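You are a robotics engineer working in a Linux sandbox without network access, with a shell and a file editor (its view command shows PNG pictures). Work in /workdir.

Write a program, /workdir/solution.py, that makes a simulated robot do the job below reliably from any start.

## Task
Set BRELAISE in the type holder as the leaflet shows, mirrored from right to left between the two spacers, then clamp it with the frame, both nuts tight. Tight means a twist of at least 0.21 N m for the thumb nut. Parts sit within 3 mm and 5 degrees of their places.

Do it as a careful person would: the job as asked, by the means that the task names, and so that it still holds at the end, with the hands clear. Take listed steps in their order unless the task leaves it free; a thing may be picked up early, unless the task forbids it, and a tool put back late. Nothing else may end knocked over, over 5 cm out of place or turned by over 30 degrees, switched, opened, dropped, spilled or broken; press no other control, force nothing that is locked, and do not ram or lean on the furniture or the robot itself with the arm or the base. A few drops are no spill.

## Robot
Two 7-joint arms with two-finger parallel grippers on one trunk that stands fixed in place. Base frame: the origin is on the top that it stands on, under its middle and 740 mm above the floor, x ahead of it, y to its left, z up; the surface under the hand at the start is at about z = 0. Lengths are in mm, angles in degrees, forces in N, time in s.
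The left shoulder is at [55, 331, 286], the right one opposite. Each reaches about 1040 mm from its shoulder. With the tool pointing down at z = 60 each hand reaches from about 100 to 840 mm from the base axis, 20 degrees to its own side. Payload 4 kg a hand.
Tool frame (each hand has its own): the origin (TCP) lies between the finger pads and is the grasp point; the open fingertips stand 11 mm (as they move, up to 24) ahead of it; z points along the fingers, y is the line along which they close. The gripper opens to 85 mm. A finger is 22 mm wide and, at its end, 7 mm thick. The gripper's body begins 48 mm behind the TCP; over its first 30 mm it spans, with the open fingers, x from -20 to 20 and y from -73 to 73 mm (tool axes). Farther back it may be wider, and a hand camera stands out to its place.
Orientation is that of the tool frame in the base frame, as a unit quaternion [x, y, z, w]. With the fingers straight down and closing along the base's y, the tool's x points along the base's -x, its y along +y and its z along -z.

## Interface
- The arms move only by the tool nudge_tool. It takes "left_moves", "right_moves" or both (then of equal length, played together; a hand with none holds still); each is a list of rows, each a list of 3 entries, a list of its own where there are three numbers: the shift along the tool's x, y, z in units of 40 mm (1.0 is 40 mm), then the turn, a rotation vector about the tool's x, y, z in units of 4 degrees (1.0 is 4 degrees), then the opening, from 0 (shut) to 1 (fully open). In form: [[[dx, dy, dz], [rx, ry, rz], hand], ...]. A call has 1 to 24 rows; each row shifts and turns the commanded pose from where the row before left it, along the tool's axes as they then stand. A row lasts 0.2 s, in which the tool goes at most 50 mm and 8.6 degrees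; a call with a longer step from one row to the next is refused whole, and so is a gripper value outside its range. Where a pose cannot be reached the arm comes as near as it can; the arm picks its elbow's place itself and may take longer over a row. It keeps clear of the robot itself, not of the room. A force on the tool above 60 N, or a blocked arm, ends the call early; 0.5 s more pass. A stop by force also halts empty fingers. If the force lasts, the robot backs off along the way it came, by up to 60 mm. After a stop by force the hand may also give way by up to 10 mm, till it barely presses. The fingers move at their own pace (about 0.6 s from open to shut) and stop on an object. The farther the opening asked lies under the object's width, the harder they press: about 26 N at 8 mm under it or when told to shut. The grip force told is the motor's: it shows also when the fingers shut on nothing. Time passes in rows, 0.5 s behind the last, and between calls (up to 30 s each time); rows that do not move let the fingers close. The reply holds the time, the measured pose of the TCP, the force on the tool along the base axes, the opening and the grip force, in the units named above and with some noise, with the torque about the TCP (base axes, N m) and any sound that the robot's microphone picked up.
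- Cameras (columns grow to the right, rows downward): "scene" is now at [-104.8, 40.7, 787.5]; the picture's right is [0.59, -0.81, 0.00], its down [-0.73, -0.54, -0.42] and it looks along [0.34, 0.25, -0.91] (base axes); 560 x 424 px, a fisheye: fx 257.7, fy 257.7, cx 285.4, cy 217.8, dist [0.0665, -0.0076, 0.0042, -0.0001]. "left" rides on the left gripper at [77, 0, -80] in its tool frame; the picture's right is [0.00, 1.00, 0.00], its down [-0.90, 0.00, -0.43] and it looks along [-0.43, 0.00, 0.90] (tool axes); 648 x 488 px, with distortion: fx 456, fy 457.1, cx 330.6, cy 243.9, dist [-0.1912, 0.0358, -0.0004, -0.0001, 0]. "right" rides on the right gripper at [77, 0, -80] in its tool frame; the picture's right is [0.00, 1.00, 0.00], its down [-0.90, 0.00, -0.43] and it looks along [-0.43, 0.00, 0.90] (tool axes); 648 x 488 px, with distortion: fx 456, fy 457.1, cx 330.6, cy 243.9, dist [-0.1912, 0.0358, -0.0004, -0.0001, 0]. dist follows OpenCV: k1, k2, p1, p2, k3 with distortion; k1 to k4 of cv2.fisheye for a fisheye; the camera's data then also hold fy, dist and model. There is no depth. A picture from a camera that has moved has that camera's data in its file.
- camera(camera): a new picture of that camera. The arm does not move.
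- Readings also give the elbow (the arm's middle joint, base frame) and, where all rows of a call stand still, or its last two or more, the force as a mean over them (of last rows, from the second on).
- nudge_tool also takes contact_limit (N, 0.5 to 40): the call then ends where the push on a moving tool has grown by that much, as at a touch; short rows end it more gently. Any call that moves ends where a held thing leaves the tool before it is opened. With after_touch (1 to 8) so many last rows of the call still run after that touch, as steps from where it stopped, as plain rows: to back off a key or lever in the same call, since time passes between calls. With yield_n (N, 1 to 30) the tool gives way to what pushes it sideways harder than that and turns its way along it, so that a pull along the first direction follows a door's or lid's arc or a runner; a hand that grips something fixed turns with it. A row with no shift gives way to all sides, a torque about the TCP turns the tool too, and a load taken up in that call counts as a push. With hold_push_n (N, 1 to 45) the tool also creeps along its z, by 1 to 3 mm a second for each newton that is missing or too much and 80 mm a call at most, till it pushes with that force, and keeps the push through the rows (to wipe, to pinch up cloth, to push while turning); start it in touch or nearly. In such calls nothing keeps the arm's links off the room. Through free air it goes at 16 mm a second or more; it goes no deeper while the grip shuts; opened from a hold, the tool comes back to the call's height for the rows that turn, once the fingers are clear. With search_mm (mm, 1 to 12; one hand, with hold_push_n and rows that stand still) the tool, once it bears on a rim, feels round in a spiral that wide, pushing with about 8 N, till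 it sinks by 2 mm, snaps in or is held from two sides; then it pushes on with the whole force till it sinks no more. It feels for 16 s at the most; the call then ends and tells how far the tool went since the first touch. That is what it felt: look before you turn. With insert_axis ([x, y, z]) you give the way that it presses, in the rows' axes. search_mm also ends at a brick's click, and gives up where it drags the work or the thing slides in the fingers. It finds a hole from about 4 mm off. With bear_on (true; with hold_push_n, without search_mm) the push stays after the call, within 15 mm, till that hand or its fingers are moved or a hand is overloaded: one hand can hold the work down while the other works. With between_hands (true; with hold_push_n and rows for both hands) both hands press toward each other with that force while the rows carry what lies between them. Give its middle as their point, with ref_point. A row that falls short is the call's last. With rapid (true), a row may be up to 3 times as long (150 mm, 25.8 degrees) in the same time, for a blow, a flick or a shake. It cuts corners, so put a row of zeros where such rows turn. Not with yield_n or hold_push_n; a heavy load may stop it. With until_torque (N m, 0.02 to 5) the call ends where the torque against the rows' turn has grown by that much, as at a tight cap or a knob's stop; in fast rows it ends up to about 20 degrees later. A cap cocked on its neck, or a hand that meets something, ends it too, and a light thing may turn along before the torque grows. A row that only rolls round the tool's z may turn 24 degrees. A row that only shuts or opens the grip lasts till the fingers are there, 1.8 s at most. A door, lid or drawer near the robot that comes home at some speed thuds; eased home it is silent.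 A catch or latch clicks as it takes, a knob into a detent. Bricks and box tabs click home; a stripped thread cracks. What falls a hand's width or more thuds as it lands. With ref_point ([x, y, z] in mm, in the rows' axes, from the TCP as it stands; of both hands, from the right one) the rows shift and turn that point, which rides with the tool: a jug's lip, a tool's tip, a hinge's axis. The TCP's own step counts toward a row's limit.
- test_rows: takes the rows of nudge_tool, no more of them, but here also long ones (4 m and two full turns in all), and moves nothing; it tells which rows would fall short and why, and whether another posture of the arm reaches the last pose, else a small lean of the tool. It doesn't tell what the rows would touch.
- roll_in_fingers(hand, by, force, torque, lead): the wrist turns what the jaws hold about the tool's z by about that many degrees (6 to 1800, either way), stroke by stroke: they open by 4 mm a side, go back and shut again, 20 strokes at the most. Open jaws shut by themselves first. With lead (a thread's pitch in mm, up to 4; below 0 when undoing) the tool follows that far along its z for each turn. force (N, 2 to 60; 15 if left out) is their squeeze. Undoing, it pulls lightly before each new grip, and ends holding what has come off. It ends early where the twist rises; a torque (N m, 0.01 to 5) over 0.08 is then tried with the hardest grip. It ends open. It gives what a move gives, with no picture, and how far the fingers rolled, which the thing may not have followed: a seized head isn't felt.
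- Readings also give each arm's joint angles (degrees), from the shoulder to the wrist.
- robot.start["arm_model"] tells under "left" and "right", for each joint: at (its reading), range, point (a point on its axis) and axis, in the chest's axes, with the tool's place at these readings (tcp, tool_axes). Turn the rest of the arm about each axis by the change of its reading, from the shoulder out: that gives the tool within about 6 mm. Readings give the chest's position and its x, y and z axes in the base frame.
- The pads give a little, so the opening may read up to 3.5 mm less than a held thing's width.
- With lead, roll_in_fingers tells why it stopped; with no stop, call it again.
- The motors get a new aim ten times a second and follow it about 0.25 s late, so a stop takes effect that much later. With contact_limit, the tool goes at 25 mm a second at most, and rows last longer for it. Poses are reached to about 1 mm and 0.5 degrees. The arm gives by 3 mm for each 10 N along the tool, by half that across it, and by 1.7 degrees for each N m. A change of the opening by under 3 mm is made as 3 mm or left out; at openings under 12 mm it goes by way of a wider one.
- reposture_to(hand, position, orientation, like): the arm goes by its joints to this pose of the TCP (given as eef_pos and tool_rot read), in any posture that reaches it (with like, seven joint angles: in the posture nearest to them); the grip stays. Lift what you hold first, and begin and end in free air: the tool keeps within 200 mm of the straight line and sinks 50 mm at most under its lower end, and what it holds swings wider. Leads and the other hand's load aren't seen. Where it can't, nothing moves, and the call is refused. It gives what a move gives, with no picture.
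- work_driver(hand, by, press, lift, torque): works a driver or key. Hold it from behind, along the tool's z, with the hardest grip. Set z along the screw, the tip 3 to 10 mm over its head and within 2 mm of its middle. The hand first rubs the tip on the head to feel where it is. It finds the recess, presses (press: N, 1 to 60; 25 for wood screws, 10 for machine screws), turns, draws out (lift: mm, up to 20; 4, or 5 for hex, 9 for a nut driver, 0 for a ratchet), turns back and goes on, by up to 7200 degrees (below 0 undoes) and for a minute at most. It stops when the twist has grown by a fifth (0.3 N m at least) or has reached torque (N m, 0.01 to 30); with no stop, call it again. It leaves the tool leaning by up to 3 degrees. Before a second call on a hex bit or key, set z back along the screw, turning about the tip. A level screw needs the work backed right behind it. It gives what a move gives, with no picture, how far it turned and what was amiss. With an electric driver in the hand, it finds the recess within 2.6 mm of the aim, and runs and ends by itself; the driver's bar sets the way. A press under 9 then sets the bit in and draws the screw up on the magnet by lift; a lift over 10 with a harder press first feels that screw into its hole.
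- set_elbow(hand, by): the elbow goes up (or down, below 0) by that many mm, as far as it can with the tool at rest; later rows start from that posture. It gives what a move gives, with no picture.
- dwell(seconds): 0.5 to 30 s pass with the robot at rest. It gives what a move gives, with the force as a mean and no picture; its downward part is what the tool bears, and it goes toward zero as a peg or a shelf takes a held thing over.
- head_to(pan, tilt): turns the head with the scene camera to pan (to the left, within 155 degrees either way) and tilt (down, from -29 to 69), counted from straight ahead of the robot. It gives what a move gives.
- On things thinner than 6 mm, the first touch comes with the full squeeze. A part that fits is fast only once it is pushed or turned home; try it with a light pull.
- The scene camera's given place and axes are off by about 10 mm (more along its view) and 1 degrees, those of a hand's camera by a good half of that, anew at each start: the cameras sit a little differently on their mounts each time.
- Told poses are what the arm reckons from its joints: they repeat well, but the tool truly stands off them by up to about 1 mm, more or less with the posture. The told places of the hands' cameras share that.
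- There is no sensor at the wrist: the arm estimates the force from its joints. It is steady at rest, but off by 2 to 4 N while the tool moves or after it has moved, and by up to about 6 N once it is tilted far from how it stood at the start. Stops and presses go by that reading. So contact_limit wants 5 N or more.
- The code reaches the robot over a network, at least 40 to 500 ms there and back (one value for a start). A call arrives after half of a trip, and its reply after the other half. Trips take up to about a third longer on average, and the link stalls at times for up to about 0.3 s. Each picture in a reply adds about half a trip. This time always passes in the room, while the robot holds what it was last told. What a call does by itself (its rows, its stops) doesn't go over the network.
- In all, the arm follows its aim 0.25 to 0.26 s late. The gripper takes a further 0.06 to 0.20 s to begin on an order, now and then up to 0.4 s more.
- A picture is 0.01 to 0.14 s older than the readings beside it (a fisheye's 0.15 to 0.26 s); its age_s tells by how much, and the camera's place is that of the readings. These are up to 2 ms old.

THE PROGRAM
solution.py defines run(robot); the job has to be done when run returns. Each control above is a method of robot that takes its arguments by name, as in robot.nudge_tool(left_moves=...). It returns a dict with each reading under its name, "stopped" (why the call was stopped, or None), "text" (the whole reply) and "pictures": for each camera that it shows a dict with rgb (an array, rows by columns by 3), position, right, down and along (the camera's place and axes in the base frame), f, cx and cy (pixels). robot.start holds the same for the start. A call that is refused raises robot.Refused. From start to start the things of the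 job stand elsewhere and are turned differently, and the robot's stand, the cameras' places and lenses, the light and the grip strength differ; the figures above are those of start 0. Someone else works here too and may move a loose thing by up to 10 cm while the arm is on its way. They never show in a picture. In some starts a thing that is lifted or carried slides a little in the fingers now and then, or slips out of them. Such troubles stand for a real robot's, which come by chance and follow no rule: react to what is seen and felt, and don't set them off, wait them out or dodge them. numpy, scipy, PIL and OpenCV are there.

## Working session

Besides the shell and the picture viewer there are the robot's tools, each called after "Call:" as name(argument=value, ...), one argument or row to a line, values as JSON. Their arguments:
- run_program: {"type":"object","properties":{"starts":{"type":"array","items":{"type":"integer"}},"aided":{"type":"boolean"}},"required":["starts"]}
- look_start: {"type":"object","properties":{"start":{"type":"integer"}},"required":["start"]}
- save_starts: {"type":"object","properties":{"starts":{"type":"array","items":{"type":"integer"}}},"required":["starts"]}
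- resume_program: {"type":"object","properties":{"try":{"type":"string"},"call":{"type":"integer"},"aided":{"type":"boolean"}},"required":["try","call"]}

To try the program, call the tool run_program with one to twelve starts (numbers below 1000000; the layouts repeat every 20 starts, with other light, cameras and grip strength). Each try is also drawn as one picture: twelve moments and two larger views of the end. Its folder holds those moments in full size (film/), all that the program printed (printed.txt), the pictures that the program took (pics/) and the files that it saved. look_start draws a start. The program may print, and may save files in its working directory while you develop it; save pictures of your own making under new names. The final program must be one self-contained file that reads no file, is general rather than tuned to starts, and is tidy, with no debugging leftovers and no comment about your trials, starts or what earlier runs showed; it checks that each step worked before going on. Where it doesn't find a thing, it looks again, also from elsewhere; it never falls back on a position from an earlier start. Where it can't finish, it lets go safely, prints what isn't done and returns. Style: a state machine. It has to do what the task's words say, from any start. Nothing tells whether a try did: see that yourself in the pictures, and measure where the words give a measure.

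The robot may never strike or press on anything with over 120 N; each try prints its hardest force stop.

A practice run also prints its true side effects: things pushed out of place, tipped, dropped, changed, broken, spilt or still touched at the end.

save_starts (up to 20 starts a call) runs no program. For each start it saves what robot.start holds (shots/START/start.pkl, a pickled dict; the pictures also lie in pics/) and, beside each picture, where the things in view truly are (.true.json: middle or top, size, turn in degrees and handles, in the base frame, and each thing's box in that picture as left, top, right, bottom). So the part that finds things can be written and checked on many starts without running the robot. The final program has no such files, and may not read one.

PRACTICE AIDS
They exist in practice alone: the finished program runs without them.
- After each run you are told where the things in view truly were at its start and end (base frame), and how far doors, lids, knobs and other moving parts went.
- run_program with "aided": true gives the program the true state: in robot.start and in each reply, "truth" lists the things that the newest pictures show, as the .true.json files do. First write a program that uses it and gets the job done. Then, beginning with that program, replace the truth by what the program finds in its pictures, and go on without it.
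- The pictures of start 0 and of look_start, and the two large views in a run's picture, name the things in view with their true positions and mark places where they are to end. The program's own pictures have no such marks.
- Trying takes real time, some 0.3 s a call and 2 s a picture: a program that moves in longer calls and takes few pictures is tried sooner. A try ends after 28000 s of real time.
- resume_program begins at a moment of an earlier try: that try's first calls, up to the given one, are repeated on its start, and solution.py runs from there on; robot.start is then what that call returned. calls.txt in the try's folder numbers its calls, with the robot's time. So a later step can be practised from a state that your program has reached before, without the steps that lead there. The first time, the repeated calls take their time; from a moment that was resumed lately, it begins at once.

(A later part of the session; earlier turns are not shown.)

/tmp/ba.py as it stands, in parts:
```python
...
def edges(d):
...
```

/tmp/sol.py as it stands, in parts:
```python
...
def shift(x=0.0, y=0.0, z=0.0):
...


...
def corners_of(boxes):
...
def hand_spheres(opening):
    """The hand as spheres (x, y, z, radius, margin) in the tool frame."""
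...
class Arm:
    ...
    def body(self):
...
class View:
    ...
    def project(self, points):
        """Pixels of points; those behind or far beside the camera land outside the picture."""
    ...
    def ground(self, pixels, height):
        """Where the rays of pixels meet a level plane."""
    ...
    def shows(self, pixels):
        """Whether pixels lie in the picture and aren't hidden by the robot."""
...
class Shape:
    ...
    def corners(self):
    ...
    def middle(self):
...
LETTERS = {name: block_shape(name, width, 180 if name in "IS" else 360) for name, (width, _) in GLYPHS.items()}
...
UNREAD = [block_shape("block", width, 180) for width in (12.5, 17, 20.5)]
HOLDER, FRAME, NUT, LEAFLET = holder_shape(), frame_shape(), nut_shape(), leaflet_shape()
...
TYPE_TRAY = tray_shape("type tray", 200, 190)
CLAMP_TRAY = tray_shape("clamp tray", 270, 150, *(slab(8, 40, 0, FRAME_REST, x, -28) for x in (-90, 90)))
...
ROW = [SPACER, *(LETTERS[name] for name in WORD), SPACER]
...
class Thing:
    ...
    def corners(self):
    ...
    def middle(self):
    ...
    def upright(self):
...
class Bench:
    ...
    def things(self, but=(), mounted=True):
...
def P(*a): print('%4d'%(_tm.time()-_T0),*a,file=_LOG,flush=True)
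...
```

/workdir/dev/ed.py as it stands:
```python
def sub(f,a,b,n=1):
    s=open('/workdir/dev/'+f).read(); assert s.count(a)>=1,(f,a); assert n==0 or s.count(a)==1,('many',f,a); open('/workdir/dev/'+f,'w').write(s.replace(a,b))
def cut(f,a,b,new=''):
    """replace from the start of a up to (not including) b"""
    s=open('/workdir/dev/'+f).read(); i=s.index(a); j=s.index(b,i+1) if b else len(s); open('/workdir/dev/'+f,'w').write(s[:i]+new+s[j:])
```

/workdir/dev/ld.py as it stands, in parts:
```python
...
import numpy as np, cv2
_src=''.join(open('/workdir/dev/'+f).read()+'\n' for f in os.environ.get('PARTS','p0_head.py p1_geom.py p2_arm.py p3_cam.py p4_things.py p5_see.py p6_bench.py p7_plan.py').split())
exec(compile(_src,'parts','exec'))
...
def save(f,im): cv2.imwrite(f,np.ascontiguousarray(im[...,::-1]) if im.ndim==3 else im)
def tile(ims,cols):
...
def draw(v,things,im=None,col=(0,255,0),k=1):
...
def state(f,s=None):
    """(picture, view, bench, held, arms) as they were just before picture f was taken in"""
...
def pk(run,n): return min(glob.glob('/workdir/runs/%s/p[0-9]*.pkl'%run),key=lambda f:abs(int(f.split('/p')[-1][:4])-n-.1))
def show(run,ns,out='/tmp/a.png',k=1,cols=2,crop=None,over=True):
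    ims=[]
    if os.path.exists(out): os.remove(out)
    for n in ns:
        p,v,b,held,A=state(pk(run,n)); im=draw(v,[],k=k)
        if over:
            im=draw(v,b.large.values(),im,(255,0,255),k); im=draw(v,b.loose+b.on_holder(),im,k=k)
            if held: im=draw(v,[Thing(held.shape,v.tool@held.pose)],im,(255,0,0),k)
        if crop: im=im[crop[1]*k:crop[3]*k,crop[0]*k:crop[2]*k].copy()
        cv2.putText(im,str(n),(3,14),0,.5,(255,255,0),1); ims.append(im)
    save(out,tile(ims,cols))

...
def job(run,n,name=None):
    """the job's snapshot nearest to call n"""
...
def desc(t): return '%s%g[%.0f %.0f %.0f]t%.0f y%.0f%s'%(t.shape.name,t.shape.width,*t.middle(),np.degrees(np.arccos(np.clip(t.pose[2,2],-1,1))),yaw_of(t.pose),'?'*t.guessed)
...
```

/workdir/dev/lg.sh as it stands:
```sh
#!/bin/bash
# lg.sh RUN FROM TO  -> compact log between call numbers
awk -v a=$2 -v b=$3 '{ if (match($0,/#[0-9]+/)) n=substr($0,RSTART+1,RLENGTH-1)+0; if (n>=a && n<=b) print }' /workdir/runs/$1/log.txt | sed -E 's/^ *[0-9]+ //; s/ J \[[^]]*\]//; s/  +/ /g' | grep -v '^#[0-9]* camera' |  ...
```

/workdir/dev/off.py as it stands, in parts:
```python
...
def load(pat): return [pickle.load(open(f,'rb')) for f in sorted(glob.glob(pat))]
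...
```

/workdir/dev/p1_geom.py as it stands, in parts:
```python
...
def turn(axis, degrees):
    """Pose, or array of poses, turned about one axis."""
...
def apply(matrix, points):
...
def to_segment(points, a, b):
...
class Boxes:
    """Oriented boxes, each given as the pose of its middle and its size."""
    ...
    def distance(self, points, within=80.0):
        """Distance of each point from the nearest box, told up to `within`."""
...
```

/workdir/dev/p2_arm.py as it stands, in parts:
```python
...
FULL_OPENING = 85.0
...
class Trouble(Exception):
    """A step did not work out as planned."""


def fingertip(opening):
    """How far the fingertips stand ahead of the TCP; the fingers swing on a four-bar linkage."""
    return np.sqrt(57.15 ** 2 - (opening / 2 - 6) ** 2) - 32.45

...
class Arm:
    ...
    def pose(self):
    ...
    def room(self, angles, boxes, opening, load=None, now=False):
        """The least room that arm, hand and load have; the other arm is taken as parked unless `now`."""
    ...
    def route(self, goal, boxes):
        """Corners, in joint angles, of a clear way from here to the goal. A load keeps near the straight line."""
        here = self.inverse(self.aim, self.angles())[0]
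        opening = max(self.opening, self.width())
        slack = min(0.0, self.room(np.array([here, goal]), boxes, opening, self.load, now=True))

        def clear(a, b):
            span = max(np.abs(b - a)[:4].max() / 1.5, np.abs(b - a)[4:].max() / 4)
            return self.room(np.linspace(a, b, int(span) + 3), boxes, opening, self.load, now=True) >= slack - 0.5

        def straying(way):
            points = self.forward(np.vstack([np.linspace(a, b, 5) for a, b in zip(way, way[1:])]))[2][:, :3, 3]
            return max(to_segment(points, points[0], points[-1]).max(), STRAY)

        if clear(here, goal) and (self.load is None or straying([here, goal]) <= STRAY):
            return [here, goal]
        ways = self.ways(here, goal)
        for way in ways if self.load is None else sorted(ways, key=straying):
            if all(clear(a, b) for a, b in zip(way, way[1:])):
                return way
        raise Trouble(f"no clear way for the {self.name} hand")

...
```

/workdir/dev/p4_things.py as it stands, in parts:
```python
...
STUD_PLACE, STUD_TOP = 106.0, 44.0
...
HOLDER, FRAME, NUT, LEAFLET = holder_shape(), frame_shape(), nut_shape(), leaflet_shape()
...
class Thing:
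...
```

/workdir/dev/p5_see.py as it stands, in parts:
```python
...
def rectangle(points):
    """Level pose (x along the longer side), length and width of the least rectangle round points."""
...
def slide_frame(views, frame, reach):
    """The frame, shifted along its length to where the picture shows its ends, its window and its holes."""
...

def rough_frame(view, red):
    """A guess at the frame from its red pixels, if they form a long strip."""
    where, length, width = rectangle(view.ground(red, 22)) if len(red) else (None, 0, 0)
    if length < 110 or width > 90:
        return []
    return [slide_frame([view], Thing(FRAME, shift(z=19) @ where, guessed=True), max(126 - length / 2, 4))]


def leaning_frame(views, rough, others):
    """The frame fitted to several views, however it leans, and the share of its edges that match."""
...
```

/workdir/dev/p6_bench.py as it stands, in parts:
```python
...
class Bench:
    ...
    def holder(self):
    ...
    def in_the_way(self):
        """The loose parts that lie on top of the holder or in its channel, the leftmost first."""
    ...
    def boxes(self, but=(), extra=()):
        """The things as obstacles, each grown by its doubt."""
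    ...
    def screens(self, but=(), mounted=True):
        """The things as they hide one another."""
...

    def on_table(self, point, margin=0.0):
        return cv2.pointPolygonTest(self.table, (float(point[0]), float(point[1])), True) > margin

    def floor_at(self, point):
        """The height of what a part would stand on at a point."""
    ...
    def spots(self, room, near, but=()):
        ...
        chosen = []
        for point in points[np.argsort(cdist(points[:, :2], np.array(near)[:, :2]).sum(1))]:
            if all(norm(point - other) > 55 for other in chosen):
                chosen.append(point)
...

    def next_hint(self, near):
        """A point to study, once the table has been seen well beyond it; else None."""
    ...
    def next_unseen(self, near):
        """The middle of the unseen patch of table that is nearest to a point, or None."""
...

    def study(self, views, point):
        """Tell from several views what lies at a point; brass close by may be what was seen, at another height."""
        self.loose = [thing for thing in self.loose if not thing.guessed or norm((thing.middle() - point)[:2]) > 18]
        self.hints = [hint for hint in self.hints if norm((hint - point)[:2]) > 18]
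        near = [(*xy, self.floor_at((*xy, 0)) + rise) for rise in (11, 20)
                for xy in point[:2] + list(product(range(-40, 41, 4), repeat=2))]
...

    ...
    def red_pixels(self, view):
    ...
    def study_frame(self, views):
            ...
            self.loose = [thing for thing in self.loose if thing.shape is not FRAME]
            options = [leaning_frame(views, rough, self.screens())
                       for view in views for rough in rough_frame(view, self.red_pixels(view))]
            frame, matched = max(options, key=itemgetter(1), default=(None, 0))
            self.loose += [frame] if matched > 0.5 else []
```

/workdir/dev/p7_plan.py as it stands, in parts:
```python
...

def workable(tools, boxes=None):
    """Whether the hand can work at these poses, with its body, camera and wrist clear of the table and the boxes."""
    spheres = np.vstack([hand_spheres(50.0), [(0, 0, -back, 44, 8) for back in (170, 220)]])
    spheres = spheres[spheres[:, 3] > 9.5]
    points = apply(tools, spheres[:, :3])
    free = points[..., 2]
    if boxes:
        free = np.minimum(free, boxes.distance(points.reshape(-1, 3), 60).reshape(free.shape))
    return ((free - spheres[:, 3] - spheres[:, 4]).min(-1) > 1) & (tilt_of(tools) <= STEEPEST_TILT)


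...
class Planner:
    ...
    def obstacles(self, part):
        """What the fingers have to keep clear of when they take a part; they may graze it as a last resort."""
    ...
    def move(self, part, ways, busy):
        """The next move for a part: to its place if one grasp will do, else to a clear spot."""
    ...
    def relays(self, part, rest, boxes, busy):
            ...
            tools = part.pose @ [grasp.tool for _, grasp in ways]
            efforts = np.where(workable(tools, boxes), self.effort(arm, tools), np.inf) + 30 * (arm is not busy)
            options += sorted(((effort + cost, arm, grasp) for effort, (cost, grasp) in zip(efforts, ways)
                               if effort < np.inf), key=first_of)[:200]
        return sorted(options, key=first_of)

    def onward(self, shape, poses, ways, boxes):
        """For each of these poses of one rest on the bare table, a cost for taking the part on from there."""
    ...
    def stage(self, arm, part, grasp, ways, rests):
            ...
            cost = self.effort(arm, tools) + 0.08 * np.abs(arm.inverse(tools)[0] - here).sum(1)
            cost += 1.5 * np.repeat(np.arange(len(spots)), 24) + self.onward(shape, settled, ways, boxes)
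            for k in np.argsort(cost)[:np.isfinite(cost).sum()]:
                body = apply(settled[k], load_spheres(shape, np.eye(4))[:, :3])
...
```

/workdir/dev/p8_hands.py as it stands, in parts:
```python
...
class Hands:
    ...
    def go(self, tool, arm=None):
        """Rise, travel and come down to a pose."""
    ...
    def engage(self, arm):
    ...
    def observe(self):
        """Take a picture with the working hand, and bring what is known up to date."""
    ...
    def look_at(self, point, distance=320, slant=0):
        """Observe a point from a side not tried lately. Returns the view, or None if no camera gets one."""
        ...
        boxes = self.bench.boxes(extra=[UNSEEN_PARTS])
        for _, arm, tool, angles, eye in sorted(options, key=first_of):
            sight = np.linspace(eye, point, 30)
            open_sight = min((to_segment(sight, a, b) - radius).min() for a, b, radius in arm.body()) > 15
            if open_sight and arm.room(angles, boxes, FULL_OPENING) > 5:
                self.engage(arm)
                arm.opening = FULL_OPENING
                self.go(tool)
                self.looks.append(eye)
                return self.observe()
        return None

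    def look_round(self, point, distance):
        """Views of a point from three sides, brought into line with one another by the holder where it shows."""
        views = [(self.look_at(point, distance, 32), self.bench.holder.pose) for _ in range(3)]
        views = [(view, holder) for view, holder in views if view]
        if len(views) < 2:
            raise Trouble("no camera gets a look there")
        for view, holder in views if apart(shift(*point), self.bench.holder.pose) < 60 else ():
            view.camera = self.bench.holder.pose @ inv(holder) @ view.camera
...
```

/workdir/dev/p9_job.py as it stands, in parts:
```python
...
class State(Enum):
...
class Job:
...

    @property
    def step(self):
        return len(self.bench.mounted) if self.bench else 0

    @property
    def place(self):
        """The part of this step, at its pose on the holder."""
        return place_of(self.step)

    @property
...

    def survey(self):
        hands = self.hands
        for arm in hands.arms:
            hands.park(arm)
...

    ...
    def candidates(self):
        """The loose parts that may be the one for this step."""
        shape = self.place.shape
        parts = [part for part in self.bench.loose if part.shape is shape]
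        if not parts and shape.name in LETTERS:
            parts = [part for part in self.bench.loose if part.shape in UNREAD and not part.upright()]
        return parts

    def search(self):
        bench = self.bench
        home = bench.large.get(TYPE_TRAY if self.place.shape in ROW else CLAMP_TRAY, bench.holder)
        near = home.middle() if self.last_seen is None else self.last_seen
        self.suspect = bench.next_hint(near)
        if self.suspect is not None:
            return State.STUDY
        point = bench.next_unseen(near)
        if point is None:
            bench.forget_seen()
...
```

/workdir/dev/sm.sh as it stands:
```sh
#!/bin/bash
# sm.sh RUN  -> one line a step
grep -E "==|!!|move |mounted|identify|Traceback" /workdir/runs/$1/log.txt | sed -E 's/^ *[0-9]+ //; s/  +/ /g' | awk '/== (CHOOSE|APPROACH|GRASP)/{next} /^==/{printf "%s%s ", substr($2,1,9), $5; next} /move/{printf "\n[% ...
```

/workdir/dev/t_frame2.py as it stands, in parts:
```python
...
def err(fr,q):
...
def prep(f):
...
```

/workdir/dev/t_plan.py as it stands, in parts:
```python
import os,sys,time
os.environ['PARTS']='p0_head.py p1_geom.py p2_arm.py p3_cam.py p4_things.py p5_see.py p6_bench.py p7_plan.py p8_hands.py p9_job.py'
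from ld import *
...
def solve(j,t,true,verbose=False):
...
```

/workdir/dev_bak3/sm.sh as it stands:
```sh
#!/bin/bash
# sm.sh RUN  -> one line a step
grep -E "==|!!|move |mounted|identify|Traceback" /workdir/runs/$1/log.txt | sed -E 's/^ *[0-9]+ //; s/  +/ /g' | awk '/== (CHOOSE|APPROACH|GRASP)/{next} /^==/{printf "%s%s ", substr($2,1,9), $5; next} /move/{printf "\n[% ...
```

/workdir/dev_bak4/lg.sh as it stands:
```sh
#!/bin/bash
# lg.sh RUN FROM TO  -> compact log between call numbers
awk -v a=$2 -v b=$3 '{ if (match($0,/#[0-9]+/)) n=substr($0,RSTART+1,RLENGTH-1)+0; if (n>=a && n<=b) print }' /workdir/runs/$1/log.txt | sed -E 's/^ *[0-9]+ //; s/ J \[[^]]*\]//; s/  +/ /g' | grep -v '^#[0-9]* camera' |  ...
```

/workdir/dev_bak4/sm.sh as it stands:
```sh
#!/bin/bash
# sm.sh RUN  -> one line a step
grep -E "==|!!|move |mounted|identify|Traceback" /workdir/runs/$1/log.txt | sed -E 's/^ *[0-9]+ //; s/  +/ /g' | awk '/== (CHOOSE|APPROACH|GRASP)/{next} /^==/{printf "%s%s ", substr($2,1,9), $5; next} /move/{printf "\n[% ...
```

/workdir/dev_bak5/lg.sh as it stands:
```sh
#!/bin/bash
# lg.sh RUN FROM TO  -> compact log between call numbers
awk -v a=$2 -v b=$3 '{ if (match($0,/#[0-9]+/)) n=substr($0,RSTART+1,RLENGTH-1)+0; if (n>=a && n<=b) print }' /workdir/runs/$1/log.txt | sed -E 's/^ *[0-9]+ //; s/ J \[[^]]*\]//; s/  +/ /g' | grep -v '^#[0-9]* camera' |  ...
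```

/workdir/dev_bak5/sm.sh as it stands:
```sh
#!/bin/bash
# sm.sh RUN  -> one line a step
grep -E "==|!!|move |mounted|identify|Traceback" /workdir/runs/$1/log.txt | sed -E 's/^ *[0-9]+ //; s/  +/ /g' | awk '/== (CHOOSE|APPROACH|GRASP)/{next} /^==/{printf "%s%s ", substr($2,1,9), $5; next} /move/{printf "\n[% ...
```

```bash
cd /workdir/dev; python - <<'E'
from ed import *
sub('p5_see.py','''def rough_frame(view, red):
    """A guess at the frame from its red pixels, if they form a long strip."""
    where, length, width = rectangle(view.ground(red, 22)) if len(red) else (None, 0, 0)
    if length < 110 or width > 90:
        return []
    return [slide_frame([view], Thing(FRAME, shift(z=19) @ where, guessed=True), max(126 - length / 2, 4))]
''','''def rough_frame(view, red, height=19):
    """A guess at the frame from its red pixels, if they form a long strip."""
    where, length, width = rectangle(view.ground(red, height + 3)) if len(red) else (None, 0, 0)
    if length < 110 or width > 90:
        return []
    return [slide_frame([view], Thing(FRAME, shift(z=height) @ where, guessed=True), max(126 - length / 2, 4))]
''')
sub('p6_bench.py','''            options = [leaning_frame(views, rough, self.screens())
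                       for view in views for rough in rough_frame(view, self.red_pixels(view))]
''','''            options = [leaning_frame(views, rough, self.screens()) for view, height in product(views, (19, STUD_TOP))
                       for rough in rough_frame(view, self.red_pixels(view), height)]
''')
E
grep -n "STUD_TOP" p4_things.py | head -3; grep -n "STUDY_FRAME" ../runs/022_start78/log.txt | head; cat t_frame2.py | head -20; ls ../runs/022_start78/p0[34]*.pkl | xargs -n1 basename | tr '\n' ' ' | cut -c1-700
```

```text
12:STUD_PLACE, STUD_TOP = 106.0, 44.0
127:    boxes += [slab(6, 6, 0, STUD_TOP, x=x) for x in (-STUD_PLACE, STUD_PLACE)]
131:    edges += [ring(x, STUD_TOP, 2, 10) for x in (-STUD_PLACE, STUD_PLACE)]
475:1112 == STUDY_FRAME step 10 @265
558:1421 == STUDY_FRAME step 10 @310
594:1554 == STUDY_FRAME step 10 @326
632:1772 == STUDY_FRAME step 10 @344
668:1931 == STUDY_FRAME step 10 @360
701:2075 == STUDY_FRAME step 10 @373
722:2186 == STUDY_FRAME step 10 @385
742:2296 == STUDY_FRAME step 10 @396
778:2416 == STUDY_FRAME step 10 @412
801:2517 == STUDY_FRAME step 10 @426
from t_plan import *
from multiprocessing import Pool
def err(fr,q):
    d=(fr.middle()-q['centre']); return '%s d[%.0f %.0f %.0f] t%.0f/%d y%.0f'%('?'*fr.guessed,*d,np.degrees(np.arccos(fr.pose[2,2])),q['tilt'],(yaw_of(fr.pose)-q['yaw']+90)%180-90)
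def prep(f):
    p,v,b,h,A=state(f)
    if LEAFLET in b.large: v.hide(apply(b.large[LEAFLET].pose, LEAFLET.edges[:, :3]), 8)
    b.see_holder(v); b.loose=[t for t in b.loose if t.shape is not FRAME and not t.guessed]
    for q in p['truth']:
        if q['name']=='type clamp tray': b.large[CLAMP_TRAY].pose=flat(*q['centre'][:2],0,q['yaw'])
    return p,v,b,h
def one(f):
    p,v,b,h=prep(f); T=[q for q in p['truth'] if 'frame' in q['name']]
    if h or not T or len(b.mounted)>10: return None
    t0=time.time(); r=b.find_frame(v); q=T[0]
    share=in_view(v,Thing(FRAME,flat(*q['centre'][:2],q['centre'][2]-3,q['yaw'])))
    return f[8:26],q['centre'],'%.2f'%share,r and err(r[0],q),'%.1fs'%(time.time()-t0)
if __name__=='__main__':
    cv2.setNumThreads(1); fs=[]
    for r,a,z in (('41',330,420),('42',378,436),('47',466,500)):
p0303_right.pkl p0305_right.pkl p0307_right.pkl p0310_right.pkl p0314_right.pkl p0316_right.pkl p0319_right.pkl p0322_right.pkl p0324_right.pkl p0326_right.pkl p0330_right.pkl p0332_right.pkl p0335_right.pkl p0338_right.pkl p0340_right.pkl p0344_right.pkl p0348_right.pkl p0350_right.pkl p0352_right.pkl p0354_right.pkl p0356_right.pkl p0360_right.pkl p0362_right.pkl p0365_right.pkl p0367_right.pkl p0369_right.pkl p0371_right.pkl p0373_right.pkl p0376_right.pkl p0380_right.pkl p0382_right.pkl p0385_right.pkl p0387_right.pkl p0391_right.pkl p0393_right.pkl p0396_right.pkl p0399_right.pkl p0403_right.pkl p0405_right.pkl p0407_right.pkl p0410_right.pkl p0412_right.pkl p0416_right.pkl p0418_right.
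```

```bash
cd /workdir/dev; python - <<'E'
from t_frame2 import *
def tri(ns):
    S=[prep(pk('022_start78',n)) for n in ns]; b=S[0][2]; q=[q for q in S[-1][0]['truth'] if 'frame' in q['name']][0]
    views=[s[1] for s in S]; out=[]; t0=time.time()
    for view,height in product(views,(19,STUD_TOP)):
        for rough in rough_frame(view,b.red_pixels(view),height):
            f,m=leaning_frame(views,rough,b.screens(b.frames)); out.append((height,err(f,q),round(m,2)))
    return ns,out,time.time()-t0
cv2.setNumThreads(1)
for x in Pool(2).map(tri,[(314,316,319),(330,332,335),(376,380,382),(387,391,393)]): print(*x)
E
./sm.sh 022_start78 3000 | tail -1 | sed -E 's/\{[^}]*\]\} //g' | cut -c1-900
```

```text
(314, 316, 319) [(19, ' d[-19 -6 -27] t43/0 y0', np.float64(0.0)), (44.0, ' d[0 -0 -1] t0/0 y0', np.float64(0.94)), (19, ' d[-1 -2 -24] t13/0 y1', np.float64(0.0)), (44.0, ' d[0 -0 -1] t0/0 y0', np.float64(0.94)), (19, ' d[13 0 -20] t53/0 y0', np.float64(0.0)), (44.0, ' d[0 -0 -1] t0/0 y0', np.float64(0.94))] 30.905954599380493
(330, 332, 335) [(19, ' d[-4 4 -13] t25/0 y0', np.float64(0.0)), (44.0, ' d[0 1 -1] t0/0 y0', np.float64(0.93)), (19, ' d[-8 -1 -20] t11/0 y5', np.float64(0.0)), (44.0, ' d[0 1 -1] t0/0 y0', np.float64(0.93)), (19, ' d[9 3 -22] t44/0 y0', np.float64(0.0)), (44.0, ' d[0 1 -1] t0/0 y0', np.float64(0.93))] 28.79129409790039
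(376, 380, 382) [(19, ' d[17 -34 -24] t71/0 y0', np.float64(0.0)), (44.0, ' d[0 2 -1] t0/0 y0', np.float64(0.9)), (19, ' d[-11 4 -20] t52/0 y1', np.float64(0.63)), (44.0, ' d[0 2 -1] t0/0 y0', np.float64(0.9)), (19, ' d[-4 -0 -18] t10/0 y3', np.float64(0.35)), (44.0, ' d[0 2 -1] t0/0 y0', np.float64(0.9))] 38.503270626068115
(387, 391, 393) [(19, ' d[11 0 -19] t50/0 y0', np.float64(0.65)), (44.0, ' d[0 2 -1] t0/0 y0', np.float64(0.86)), (19, ' d[-12 15 -21] t56/0 y0', np.float64(0.66)), (44.0, ' d[0 2 -1] t0/0 y0', np.float64(0.86)), (19, ' d[-12 16 -21] t56/0 y0', np.float64(0.66)), (44.0, ' d[0 2 -1] t0/0 y0', np.float64(0.86))] 27.51592230796814
```

```bash
cd /workdir/dev; ./sm.sh 022_start70 1500 | tail -3 | sed -E 's/\{[^}]*\]\} //g' | cut -c1-1200; python - <<'E'
from t_plan import *
import glob
out=[]
for f in sorted(glob.glob('/workdir/runs/022_start70/p*.pkl')):
    n=int(f.split('/p')[-1][:4])
    if n<505: continue
    p=pickle.load(open(f,'rb'))
    q=[q for q in p['truth'] or [] if 'nut' in q['name'] and q['centre'][0]>300]
    if q: out.append((n,q[0]['centre'],q[0]['tilt'],q[0].get('box')))
print(len(out),out[:12])
j=job('022_start70',600); print([desc(t) for t in j.bench.large.values()])
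E
```

```text
[l nut [265.22,-380.29 relay t10c114] SET_DOWN@529 
[l nut [440.17,-140.28 M t0c0] START_NUT@545 CHECK@556 TIGHTEN@557 TIGHTEN@565 TIGHTEN@573 SEARCH@580 SEARCH@582 SEARCH@587 SEARCH@587 SEARCH@589 SEARCH@592 SEARCH@594 SEARCH@594 SEARCH@596 SEARCH@600 SEARCH@600 SEARCH@604 SEARCH@606 SEARCH@608 SEARCH@610 STUDY@610  identify 1 [ 302. -491. 0.] -> None TRUE [] 1s SEARCH@617 SEARCH@617 SEARCH@619 SEARCH@621 STUDY@621  identify 2 [ 139. -406. 2.] -> None TRUE [] 2s SEARCH@630 SEARCH@632 SEARCH@636 SEARCH@640 SEARCH@643 SEARCH@646 SEARCH@648 SEARCH@650 SEARCH@652 SEARCH@655 SEARCH@658 STUDY@658  identify 2 [ 157. -326. 2.] -> None TRUE [] 4s SEARCH@667 STUDY@667  identify 1 [ 223. -324. 0.] -> None TRUE [] 1s SEARCH@675 STUDY@675  identify 2 [ 291. -327. 2.] -> None TRUE [] 2s SEARCH@684 SEARCH@686 SEARCH@688 STUDY@688  identify 1 [ 252. -302. 0.] -> None TRUE [] 2s SEARCH@697 STUDY@697  identify 1 [ 229. -318. 0.] -> None TRUE [] 3s SEARCH@705 STUDY@705  identify 1 [ 124. -388. 0.] -> None TRUE [] 1s SEARCH@715 STUDY@715  identify 1 [ 137. -414. 0.] -> None TRUE [] 1s SEARCH@724 STUDY@724  identify 1 [ 153. -325. 0.] -> None TRUE [] 1s SEARCH@730 STUDY@730  identify 1 [ 204. -311. 0.] -> None TRUE [] 1s SEARCH@738 SEARCH@740 STUDY@740

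219 [(508, [440.0, -140.0, 8.0], 0, None), (517, [435.0, -245.0, 13.0], 64, None), (519, [435.0, -245.0, 13.0], 64, None), (521, [435.0, -245.0, 13.0], 64, None), (523, [435.0, -245.0, 13.0], 64, None), (525, [435.0, -245.0, 13.0], 64, None), (532, [440.0, -140.0, 63.0], 0, None), (537, [440.0, -141.0, 8.0], 0, None), (541, [440.0, -141.0, 8.0], 0, None), (549, [435.0, -245.0, 13.0], 64, None), (551, [435.0, -245.0, 13.0], 64, None), (557, [435.0, -245.0, 13.0], 64, None)]
['leaflet0[501 -443 113]t0 y-81', 'holder0[273 -159 22]t0 y-90', 'cloth tray0[245 315 25]t0 y90', 'type tray0[240 84 6]t0 y90', 'clamp tray0[220 -468 8]t0 y-90']
```

```bash
cd /workdir/dev; python - <<'E'
from t_plan import *
import glob
L=[]
for f in sorted(glob.glob('/workdir/runs/022_start70/p*.pkl')):
    n=int(f.split('/p')[-1][:4])
    if not 512<n<720: continue
    p,v,b,held,A=state(f)
    px=v.project(np.array([435.,-245,13])); d=norm(v.eye-[435,-245,13])
    if v.shows(px[None]).all() and d<420: L.append((round(d),n,px.round()))
print(sorted(L,key=lambda x:x[0])[:10])
ims=[]
for d,n,px in sorted(L,key=lambda x:x[0])[:6]:
    p,v,b,held,A=state(pk('022_start70',n)); im=draw(v,b.large.values(),None,(255,0,255),1); x,y=np.clip(px.astype(int),[110,80],[538,408]); c=cv2.resize(im[y-80:y+80,x-110:x+110],None,fx=2,fy=2); cv2.putText(c,str(n),(3,14),0,.5,(255,255,0),1); ims.append(c)
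save('/tmp/a.png',tile(ims,3))
E
```

```text
[(188, 541, array([ 55., 167.])), (189, 537, array([595., 204.])), (194, 532, array([585., 228.])), (247, 517, array([408.,  52.])), (302, 596, array([211., 107.])), (310, 684, array([196., 385.])), (313, 621, array([277., 142.])), (314, 648, array([299., 128.])), (319, 699, array([ 19., 362.])), (326, 655, array([388., 194.]))]
```

View /tmp/a.png

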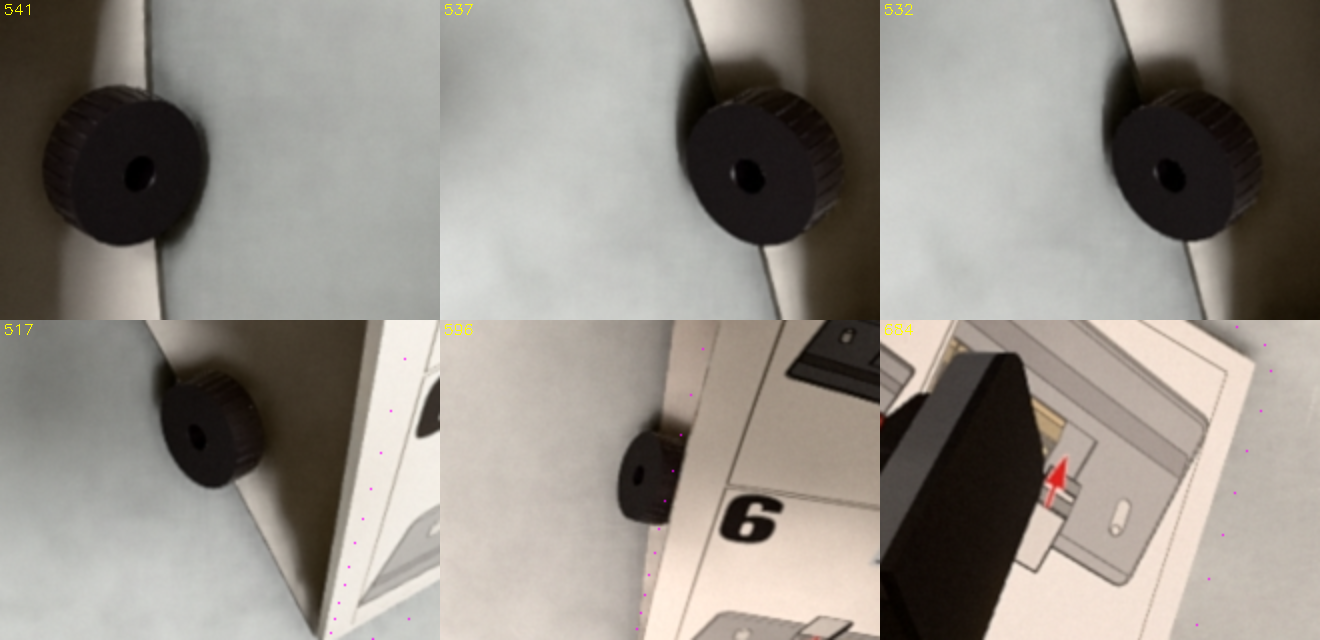

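```bash
cd /workdir/dev; python - <<'E'
from ed import *
# A: risk of a spot
sub('p6_bench.py','''    def on_table(self, point, margin=0.0):
        return cv2.pointPolygonTest(self.table, (float(point[0]), float(point[1])), True) > margin
''','''    def from_edge(self, point):
        return cv2.pointPolygonTest(self.table, (float(point[0]), float(point[1])), True)

    def on_table(self, point, margin=0.0):
        return self.from_edge(point) > margin

    def risk(self, point):
        """A cost for handling a part at a point from which it could tumble off the table or under the leaflet."""
        leaflet = [Boxes(self.large[LEAFLET].boxes()).distance(point[None])[0]] if LEAFLET in self.large else []
        return max(280 - self.from_edge(point), 0) + sum(max(160 - distance, 0) for distance in leaflet)
''')
sub('p6_bench.py','''        for point in points[np.argsort(cdist(points[:, :2], np.array(near)[:, :2]).sum(1))]:
''','''        cost = cdist(points[:, :2], np.array(near)[:, :2]).sum(1) + [self.risk(point) for point in points]
        for point in points[np.argsort(cost)]:
''')
sub('p7_plan.py','''            cost += 1.5 * np.repeat(np.arange(len(spots)), 24) + self.onward(shape, settled, ways, boxes)
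''','''            cost += np.repeat([1.5 * rank + 0.4 * self.bench.risk(spot) for rank, spot in enumerate(spots)], 24)
            cost += self.onward(shape, settled, ways, boxes)
''')
# B: the hand must clear the robot's body
sub('p7_plan.py','''def workable(tools, boxes=None):
    """Whether the hand can work at these poses, with its body, camera and wrist clear of the table and the boxes."""
    spheres = np.vstack([hand_spheres(50.0), [(0, 0, -back, 44, 8) for back in (170, 220)]])
    spheres = spheres[spheres[:, 3] > 9.5]
    points = apply(tools, spheres[:, :3])
    free = points[..., 2]
    if boxes:
        free = np.minimum(free, boxes.distance(points.reshape(-1, 3), 60).reshape(free.shape))
''','''def workable(tools, boxes=None, capsules=()):
    """Whether the hand can work at these poses, with its body, camera and wrist clear of the table and obstacles."""
    spheres = np.vstack([hand_spheres(50.0), [(0, 0, -back, 44, 8) for back in (170, 220)]])
    spheres = spheres[spheres[:, 3] > 9.5]
    points = apply(tools, spheres[:, :3])
    free = points[..., 2]
    if boxes:
        free = np.minimum(free, boxes.distance(points.reshape(-1, 3), 60).reshape(free.shape))
    for a, b, radius in capsules:
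        free = np.minimum(free, to_segment(points, a, b) - radius)
''')
sub('p7_plan.py','''            efforts = np.where(workable(tools, boxes), self.effort(arm, tools), np.inf) + 30 * (arm is not busy)
            options += sorted(((effort + cost, arm, grasp) for effort, (cost, grasp) in zip(efforts, ways)
                               if effort < np.inf), key=first_of)[:200]
''','''            efforts = np.where(workable(tools, boxes, arm.body()), self.effort(arm, tools), np.inf)
            options += sorted(((effort + cost + 30 * (arm is not busy), arm, grasp)
                               for effort, (cost, grasp) in zip(efforts, ways)
                               if effort < np.inf), key=first_of)[:200 * 2 ** min(self.daring, 3)]
''')
E
cat > t_move.py <<'E'
from t_plan import *
from multiprocessing import Pool
FS=sorted(glob.glob('/workdir/runs/02[012]_*/s*_grasp.st')+glob.glob('/workdir/runs/018_*/s*_grasp.st'))
def one(seed):
    rng=np.random.default_rng(seed)
    while True:
        f=FS[rng.integers(len(FS))]; run=f.split('/')[-2]; n=int(f.split('/')[-1][1:5])
        try: j=job(run,n,'grasp')
        except Exception as e: continue
        p=j.move.part; b=j.bench
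        if p in b.loose and not b.in_the_way() and p.middle()[0]<335 and j.step<13 and (p.shape is j.place.shape or p.shape in UNREAD): break
    b.loose.remove(p); j.planner.failed=[]; j.planner.daring=0
    for t in b.large.values(): t.doubt=min(t.doubt,1 if t.shape is not LEAFLET else 12)
    for _ in range(500):
        a=rng.uniform(0,7); xy=p.middle()[:2]+rng.uniform(50,100)*np.array([np.cos(a),np.sin(a)])
        z=b.floor_at((*xy,0))
        if z>5: continue
        t=Thing(p.shape,shift(*xy,z-p.corners()[:,2].min())@turn(Z,rng.uniform(-30,30))@shift(*-p.middle()[:2])@p.pose)
        pts=apply(shift(z=.6)@t.pose,t.shape.edges[:,:3])
        if b.screens().distance(pts).min()>0.3 and b.on_table(xy,30) and min((to_segment(pts,a,c)-r).min() for a,c,r in j.hands.arm.body())>3: break
    else: return None
    b.loose.append(t); t0=time.time()
    for d in (0,2):
        j.planner.daring=d
        ok,log=solve(j,t,j.place.shape)
        if ok or t not in b.loose: break
    return seed,ok,run,desc(t),d,log,round(time.time()-t0)
if __name__=='__main__':
    cv2.setNumThreads(1); a,z=map(int,sys.argv[1:3]); R=[r for r in Pool(2).map(one,range(a,z),1) if r]
    for r in R:
        if not r[1] or r[4] or '-v' in sys.argv: print(*r)
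    print(sum(r[1] for r in R),'of',len(R),'moves',np.bincount([len(r[5]) for r in R]),'time',np.percentile([r[6] for r in R],[50,90,100]))
E
sed -n 74,81p p1_geom.py; python - <<'E'
from t_plan import *
j=job('022_start68',182,'choose'); part=[t for t in j.bench.loose if t.shape.name=='I'][0]
print(solve(j,part,LETTERS['I']))
E
time timeout 560 python t_move.py 0 120
```

```text
def to_segment(points, a, b):
    along = np.clip(((points - a) * (b - a)).sum(-1) / np.maximum(((b - a) ** 2).sum(-1), 1e-9), 0, 1)
    return norm(points - a - along[..., None] * (b - a), axis=-1)


DOWN = turn(Y, 180)


(True, ['r w12 a8 o13 t18>18 lean0 z0.0 ->0 c153 1s', 'M t0 c17 0s'])
12 False 021_start53 S18[125 400 12]t0 y100 2 ['no hand 0s'] 1
114 of 115 moves [ 0 89 25  1] time [0. 1. 5.]
real	0m30.132s
user	0m41.750s
sys	0m0.642s
```

```bash
cd /workdir/dev; time timeout 570 python t_move.py 120 1200
```

```text
171 False 022_start68 I12[36 257 12]t0 y-8 2 ['no hand 1s'] 2
211 True 018_start19 S18[126 383 12]t0 y99 2 ['l w18 a32 o13 t36>26 lean10 z0.0 ->0 c232 0s', 'M t0 c10 0s'] 1
244 False 022_start79 S18[172 405 12]t0 y86 2 ['no hand 1s'] 1
418 False 021_start49 frame0[163 -387 3]t0 y91 2 ['no hand 1s'] 4
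469 True 018_start0 block17[54 395 9]t89 y-111 2 ['l w23 a92 o6 t45>45 lean90 z0.0 ->90 c479 1s', 'r w30 a31 o13 t27>49 lean14 z0.0 ->0 c251 0s', 'M t16 c89 0s'] 1
483 False 018_start3 S18[120 415 12]t0 y90 2 ['no hand 0s'] 1
714 False 021_start50 I12[122 248 12]t0 y115 2 ['no hand 0s'] 1
717 True 018_start12 I12[186 386 16]t0 y-118 2 ['l w24 a53 o9 t27>27 lean0 z0.0 ->0 c203 1s', 'M t0 c9 0s'] 2
980 True 021_start55 S18[172 382 12]t0 y-88 2 ['l w18 a46 o13 t27>27 lean0 z0.0 ->0 c228 0s', 'M t0 c0 0s'] 1
1020 False 022_start72 S18[96 405 12]t0 y148 2 ['no hand 1s'] 1
1031 of 1037 moves [  0 731 282  24] time [0. 1. 6.]
real	4m1.761s
user	6m48.774s
sys	0m7.118s
```

```bash
cd /workdir/dev; cat > /tmp/t.py <<'E'
import t_move
from t_move import *
ims=[]
for seed in (244,714,418,483,1020,171):
    keep={}
    def sol(j,t,s): keep['j']=j; keep['t']=t; return True,[]
    t_move.solve=sol; one(seed); j,t=keep['j'],keep['t']
    im=np.full((400,400,3),255,np.uint8); c=t.middle()
    f=lambda P:np.int32(np.c_[200-(P[:,1]-c[1])*1.5,200-(P[:,0]-c[0])*1.5])
    for th_ in j.bench.things():
        for box in th_.boxes():
            cs=corners_of([box]); cv2.polylines(im,[cv2.convexHull(f(cs))],True,(255,0,0) if th_ is t else (0,0,0) if cs[:,2].max()>15 else (150,150,250),1)
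    for a,b,r in j.hands.arm.body(): cv2.circle(im,tuple(map(int,f(a[None])[0])),int(r*1.5),(0,150,0),1)
    cv2.putText(im,str(seed),(3,14),0,.5,(0,0,0),1); ims.append(im)
save('/tmp/a.png',tile(ims,3))
E
python - < /tmp/t.py
```

```text
(no output)
```

View /tmp/a.png

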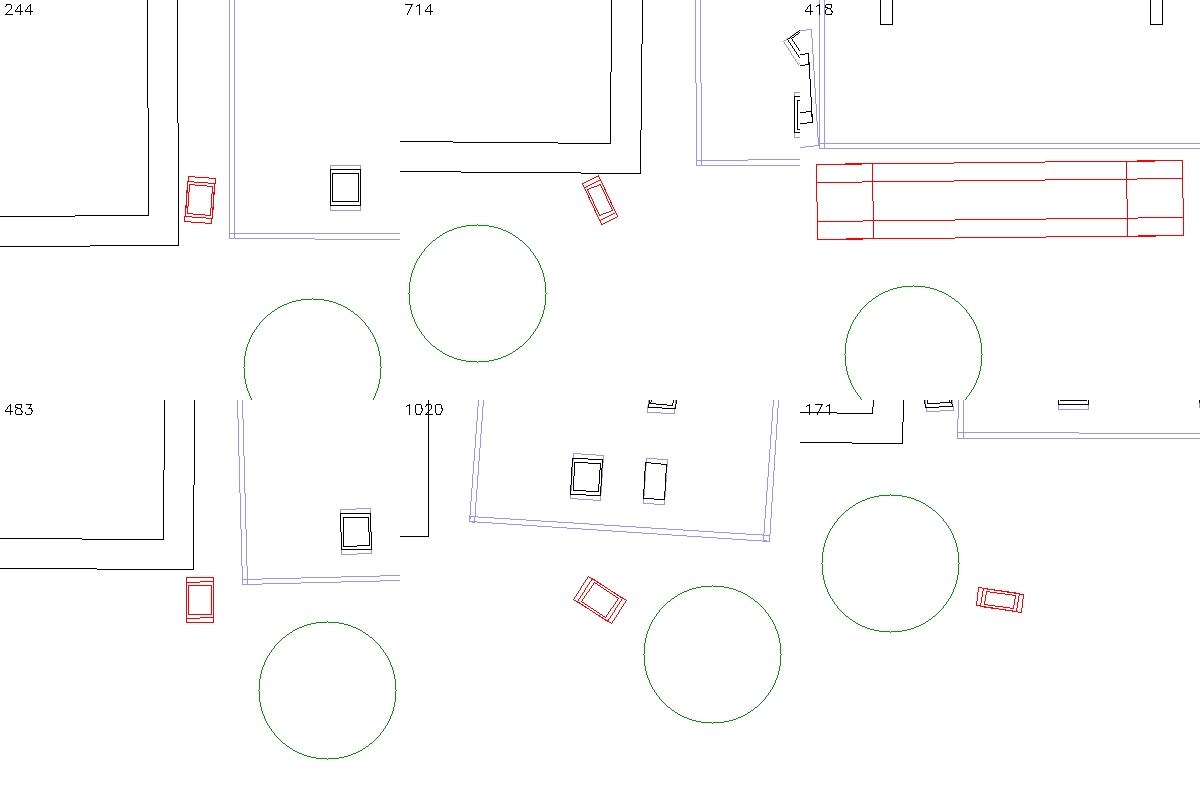

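```bash
cd /workdir/dev; python - <<'E'
from ed import *
sub('p2_arm.py','''    """A step did not work out as planned."""
''','''    """A step did not work out as planned."""


class NoWay(Trouble):
    """No clear way leads to a pose."""
''')
sub('p2_arm.py','''        raise Trouble(f"no clear way for the {self.name} hand")''','''        raise NoWay(f"no clear way for the {self.name} hand")''')
sub('p8_hands.py','''        for _, arm, tool, angles, eye in sorted(options, key=first_of):
            sight = np.linspace(eye, point, 30)
            open_sight = min((to_segment(sight, a, b) - radius).min() for a, b, radius in arm.body()) > 15
            if open_sight and arm.room(angles, boxes, FULL_OPENING) > 5:
                self.engage(arm)
                arm.opening = FULL_OPENING
                self.go(tool)
                self.looks.append(eye)
                return self.observe()
        return None

    def look_round(self, point, distance):
        """Views of a point from three sides, brought into line with one another by the holder where it shows."""
        views = [(self.look_at(point, distance, 32), self.bench.holder.pose) for _ in range(3)]
        views = [(view, holder) for view, holder in views if view]
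        if len(views) < 2:
            raise Trouble("no camera gets a look there")
''','''        barred = []
        for _, arm, tool, angles, eye in sorted(options, key=first_of):
            if len(barred) > 8 or any(other is arm and np.abs(angles - shut).max() < 40 for other, shut in barred):
                continue
            sight = np.linspace(eye, point, 30)
            open_sight = min((to_segment(sight, a, b) - radius).min() for a, b, radius in arm.body()) > 15
            if open_sight and arm.room(angles, boxes, FULL_OPENING) > 5:
                self.engage(arm)
                arm.opening = FULL_OPENING
                try:
                    self.go(tool)
                except NoWay:
                    barred.append((arm, angles))
                    continue
                self.looks.append(eye)
                return self.observe()
        return None

    def look_round(self, point, distance):
        """Views of a point from three sides, brought into line with one another by the holder where it shows."""
        views = [(self.look_at(point, distance, 32), self.bench.holder.pose) for _ in range(3)]
        views = [(view, holder) for view, holder in views if view]
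        if len(views) < 2:
            self.bench.dismiss(point)
            self.bench.barren += [point] * 2
            raise Trouble("no camera gets a look there")
''')
sub('p6_bench.py','''    def study(self, views, point):
        """Tell from several views what lies at a point; brass close by may be what was seen, at another height."""
        self.loose = [thing for thing in self.loose if not thing.guessed or norm((thing.middle() - point)[:2]) > 18]
        self.hints = [hint for hint in self.hints if norm((hint - point)[:2]) > 18]
''','''    def dismiss(self, point):
        """Drop the guesses and hints at a point."""
        self.loose = [thing for thing in self.loose if not thing.guessed or norm((thing.middle() - point)[:2]) > 18]
        self.hints = [hint for hint in self.hints if norm((hint - point)[:2]) > 18]

    def study(self, views, point):
        """Tell from several views what lies at a point; brass close by may be what was seen, at another height."""
        self.dismiss(point)
''')
sub('p9_job.py','''        """The loose parts that may be the one for this step."""
        shape = self.place.shape
        parts = [part for part in self.bench.loose if part.shape is shape]
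        if not parts and shape.name in LETTERS:
            parts = [part for part in self.bench.loose if part.shape in UNREAD and not part.upright()]
        return parts

    def search(self):
        bench = self.bench
        home = bench.large.get(TYPE_TRAY if self.place.shape in ROW else CLAMP_TRAY, bench.holder)
        near = home.middle() if self.last_seen is None else self.last_seen
        self.suspect = bench.next_hint(near)
        if self.suspect is not None:
            return State.STUDY
        point = bench.next_unseen(near)
''','''        """The loose parts that may be the one for this step; of mere guesses, only the likeliest."""
        shape = self.place.shape
        parts = [part for part in self.bench.loose if part.shape is shape]
        if not parts and shape.name in LETTERS:
            parts = [part for part in self.bench.loose if part.shape in UNREAD and not part.upright()]
        parts.sort(key=lambda part: norm(part.middle() - self.likely_place))
        return [part for part in parts if not part.guessed] or parts[:1]

    def search(self):
        bench = self.bench
        self.suspect = bench.next_hint(self.likely_place)
        if self.suspect is not None:
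            return State.STUDY
        point = bench.next_unseen(self.likely_place)
''')
sub('p9_job.py','''    def survey(self):
        hands = self.hands
''','''    @property
    def likely_place(self):
        """Where the part of this step is looked for first."""
        home = self.bench.large.get(TYPE_TRAY if self.place.shape in ROW else CLAMP_TRAY, self.bench.holder)
        return home.middle() if self.last_seen is None else self.last_seen

    def survey(self):
        hands = self.hands
''')
E
grep -n "last_seen" p9_job.py
```

```text
39:        self.last_seen = None           # where the search for the next part begins
80:        return home.middle() if self.last_seen is None else self.last_seen
158:        self.last_seen, self.trying = move.part.middle(), [(move.arm, move.tool())]
218:        self.last_seen = goal.middle()
300:        self.last_seen = None
322:            self.last_seen = bench.on_holder()[missing[0]].middle()
365:            self.last_seen = arm.aim[:3, 3] * [1, 1, 0]
```

```bash
cd /workdir/dev; ./lg.sh 022_start72 126 150 170 | grep -v "^==" | head -60; ./sm.sh 022_start72 420 | sed -n 4,9p
```

```text
#126 t316 nudge r 2 [294.5, 318.4, 94.5] F [0.6, -0.1, 0.0] w 37.5 
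#127 t318 reposture r 0 [294.3, 318.2, 94.3] F [1.6, 0.2, -0.7] w 37.5 
 holder [261.91 131.41] 98.29 d [0. 0. 0.] loose EEPsLAITS h0
#129 t321 nudge r 2 [294.2, 318.8, 72.3] F [0.4, 1.0, 0.3] w 37.5 
#130 t323 nudge r 7 {'contact_limit': 10} [294.2, 318.1, 38.6] F [0.8, 1.6, 1.9] w 37.2 
#131 t325 nudge r 1 [294.1, 318.1, 39.4] F [0.7, 1.7, 1.5] w 23.9 
#132 t326 nudge r 5 [294.6, 318.1, 91.8] F [1.3, 1.4, -1.8] w 23.9 
#133 t332 nudge r 24 [259.9, 148.6, 91.0] F [1.3, 1.1, -1.9] w 23.9 
#134 t333 nudge r 2 [259.8, 147.4, 91.5] F [1.1, 0.7, -1.3] w 23.9 
#135 t335 reposture r 0 [260.0, 147.1, 91.6] F [-1.5, 0.7, -2.1] w 23.9 
 holder [262.56 130.54] 98.27 d [-0.95 -0.52 -0.02] loose EPsLAITS h0 held d [-0.19 0. -0.22 -0.06 0.1 -0.04]
#137 t338 nudge r 3 [260.2, 145.5, 64.3] F [0.9, 1.6, -0.3] w 23.9 
 holder [262.41 129.51] 98.33 d [-0.99 0.3 0.06] loose EPsLAITS h0 held d [ 0.04 0.01 -0.06 -0.03 0.09 -0.02]
 miss [ 0.52 -0.31 -0.18 -0.24 -0.14 -0.16] aim-pose [0.08 0.58 0.25]
#139 t340 nudge r 4 [260.0, 145.8, 56.2] F [-1.9, 1.0, 0.7] w 23.9 
 miss [-4.15 -0.06 4.92 -0.08 -0.16 -0.09] aim-pose [ 0.28 0.28 -0.65]
#140 t342 nudge r 3 [259.4, 152.6, 52.3] F [0.1, -0.4, 0.3] w 23.9 
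#141 t343 nudge r 2 [259.5, 153.0, 51.7] F [0.0, -0.7, 3.6] w 23.9 
 miss [ 3. -0.55 0.42 0. -0.08 -0.09] aim-pose [-0.18 -0.34 -2.57]
!! Trouble the letter E doesn't seat
#142 t344 nudge r 3 [259.5, 153.0, 51.7] F [0.2, -0.6, 3.6] w 23.9 
#143 t345 nudge r 3 [259.5, 152.8, 89.4] F [1.5, 2.1, -2.6] w 23.9 
 holder [262.33 130.34] 98.28 d [ 0.83 -0.04 -0.05] loose EPsLAITS h0 held d [-0. -0.01 -0.02 0.03 0.02 -0.06]
#145 t349 nudge r 10 [381.4, 136.7, 90.7] F [-1.0, 1.4, 0.0] w 23.9 
 holder [262.33 130.34] 98.28 d [0. 0. 0.] loose EPsLAITS h1 held d [-0.03 0.01 -0.01 -0.01 -0.02 0. ]
#147 t352 nudge r 4 [380.7, 136.1, 49.0] F [0.0, 0.5, 1.0] w 23.9 
#148 t354 nudge r 6 {'contact_limit': 8} [381.3, 136.8, 35.4] F [1.0, 0.4, 4.3] w 23.9 
#149 t355 nudge r 3 [381.0, 136.4, 32.6] F [0.9, 1.1, 0.0] w 36.3 
#150 t357 nudge r 4 [380.7, 136.3, 87.6] F [0.9, 1.0, -0.1] w 36.3 
[l B [300.26407.18,15.49] M t8c74] SET_BLOCK@87 CHECK@98 {B [ 0.5 -0.4 0. -0. 0. 0. ]} 
[r R [232.93317.95,15.47] M t0c47] SET_BLOCK@110 CHECK@123 {R [ 0.8 -0.3 0. -0. 0. 0.1]} 
[r E [294.1314.3,15.58] M t0c16] SET_BLOCK@132 !! the letter E doesn't seat RECOVER@141 SET_DOWN@144 INSPECT@151 {spacer [-0.1 -0.3 -0.1 0. 0. -0.7]} {B [ 0.3 -0.4 0. -0. -0. -0.4]} {R [ 0.4 -0.2 0. -0. -0. -0.2]}  identify 12 [263. 132. 22.] -> None TRUE [('letter e', [259.0, 156.0, 66.0], 0)] 58s 
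[r E [381.74140.24,11.5 M t0c0] SET_BLOCK@164 CHECK@173 {E [ 1.4 -0.3 0. 0. 0. -0. ]} 
[r L [238.56410.58,15.49] M t16c75] SET_BLOCK@180 CHECK@191 {L [ 0.3 -0.5 0. -0. 0. -0.2]} 
[l A [302.58452.54,15.5 M t0c54] SET_BLOCK@201 CHECK@215 {A [ 0.5 0.2 0. -0. 0. -0.2]} 
```

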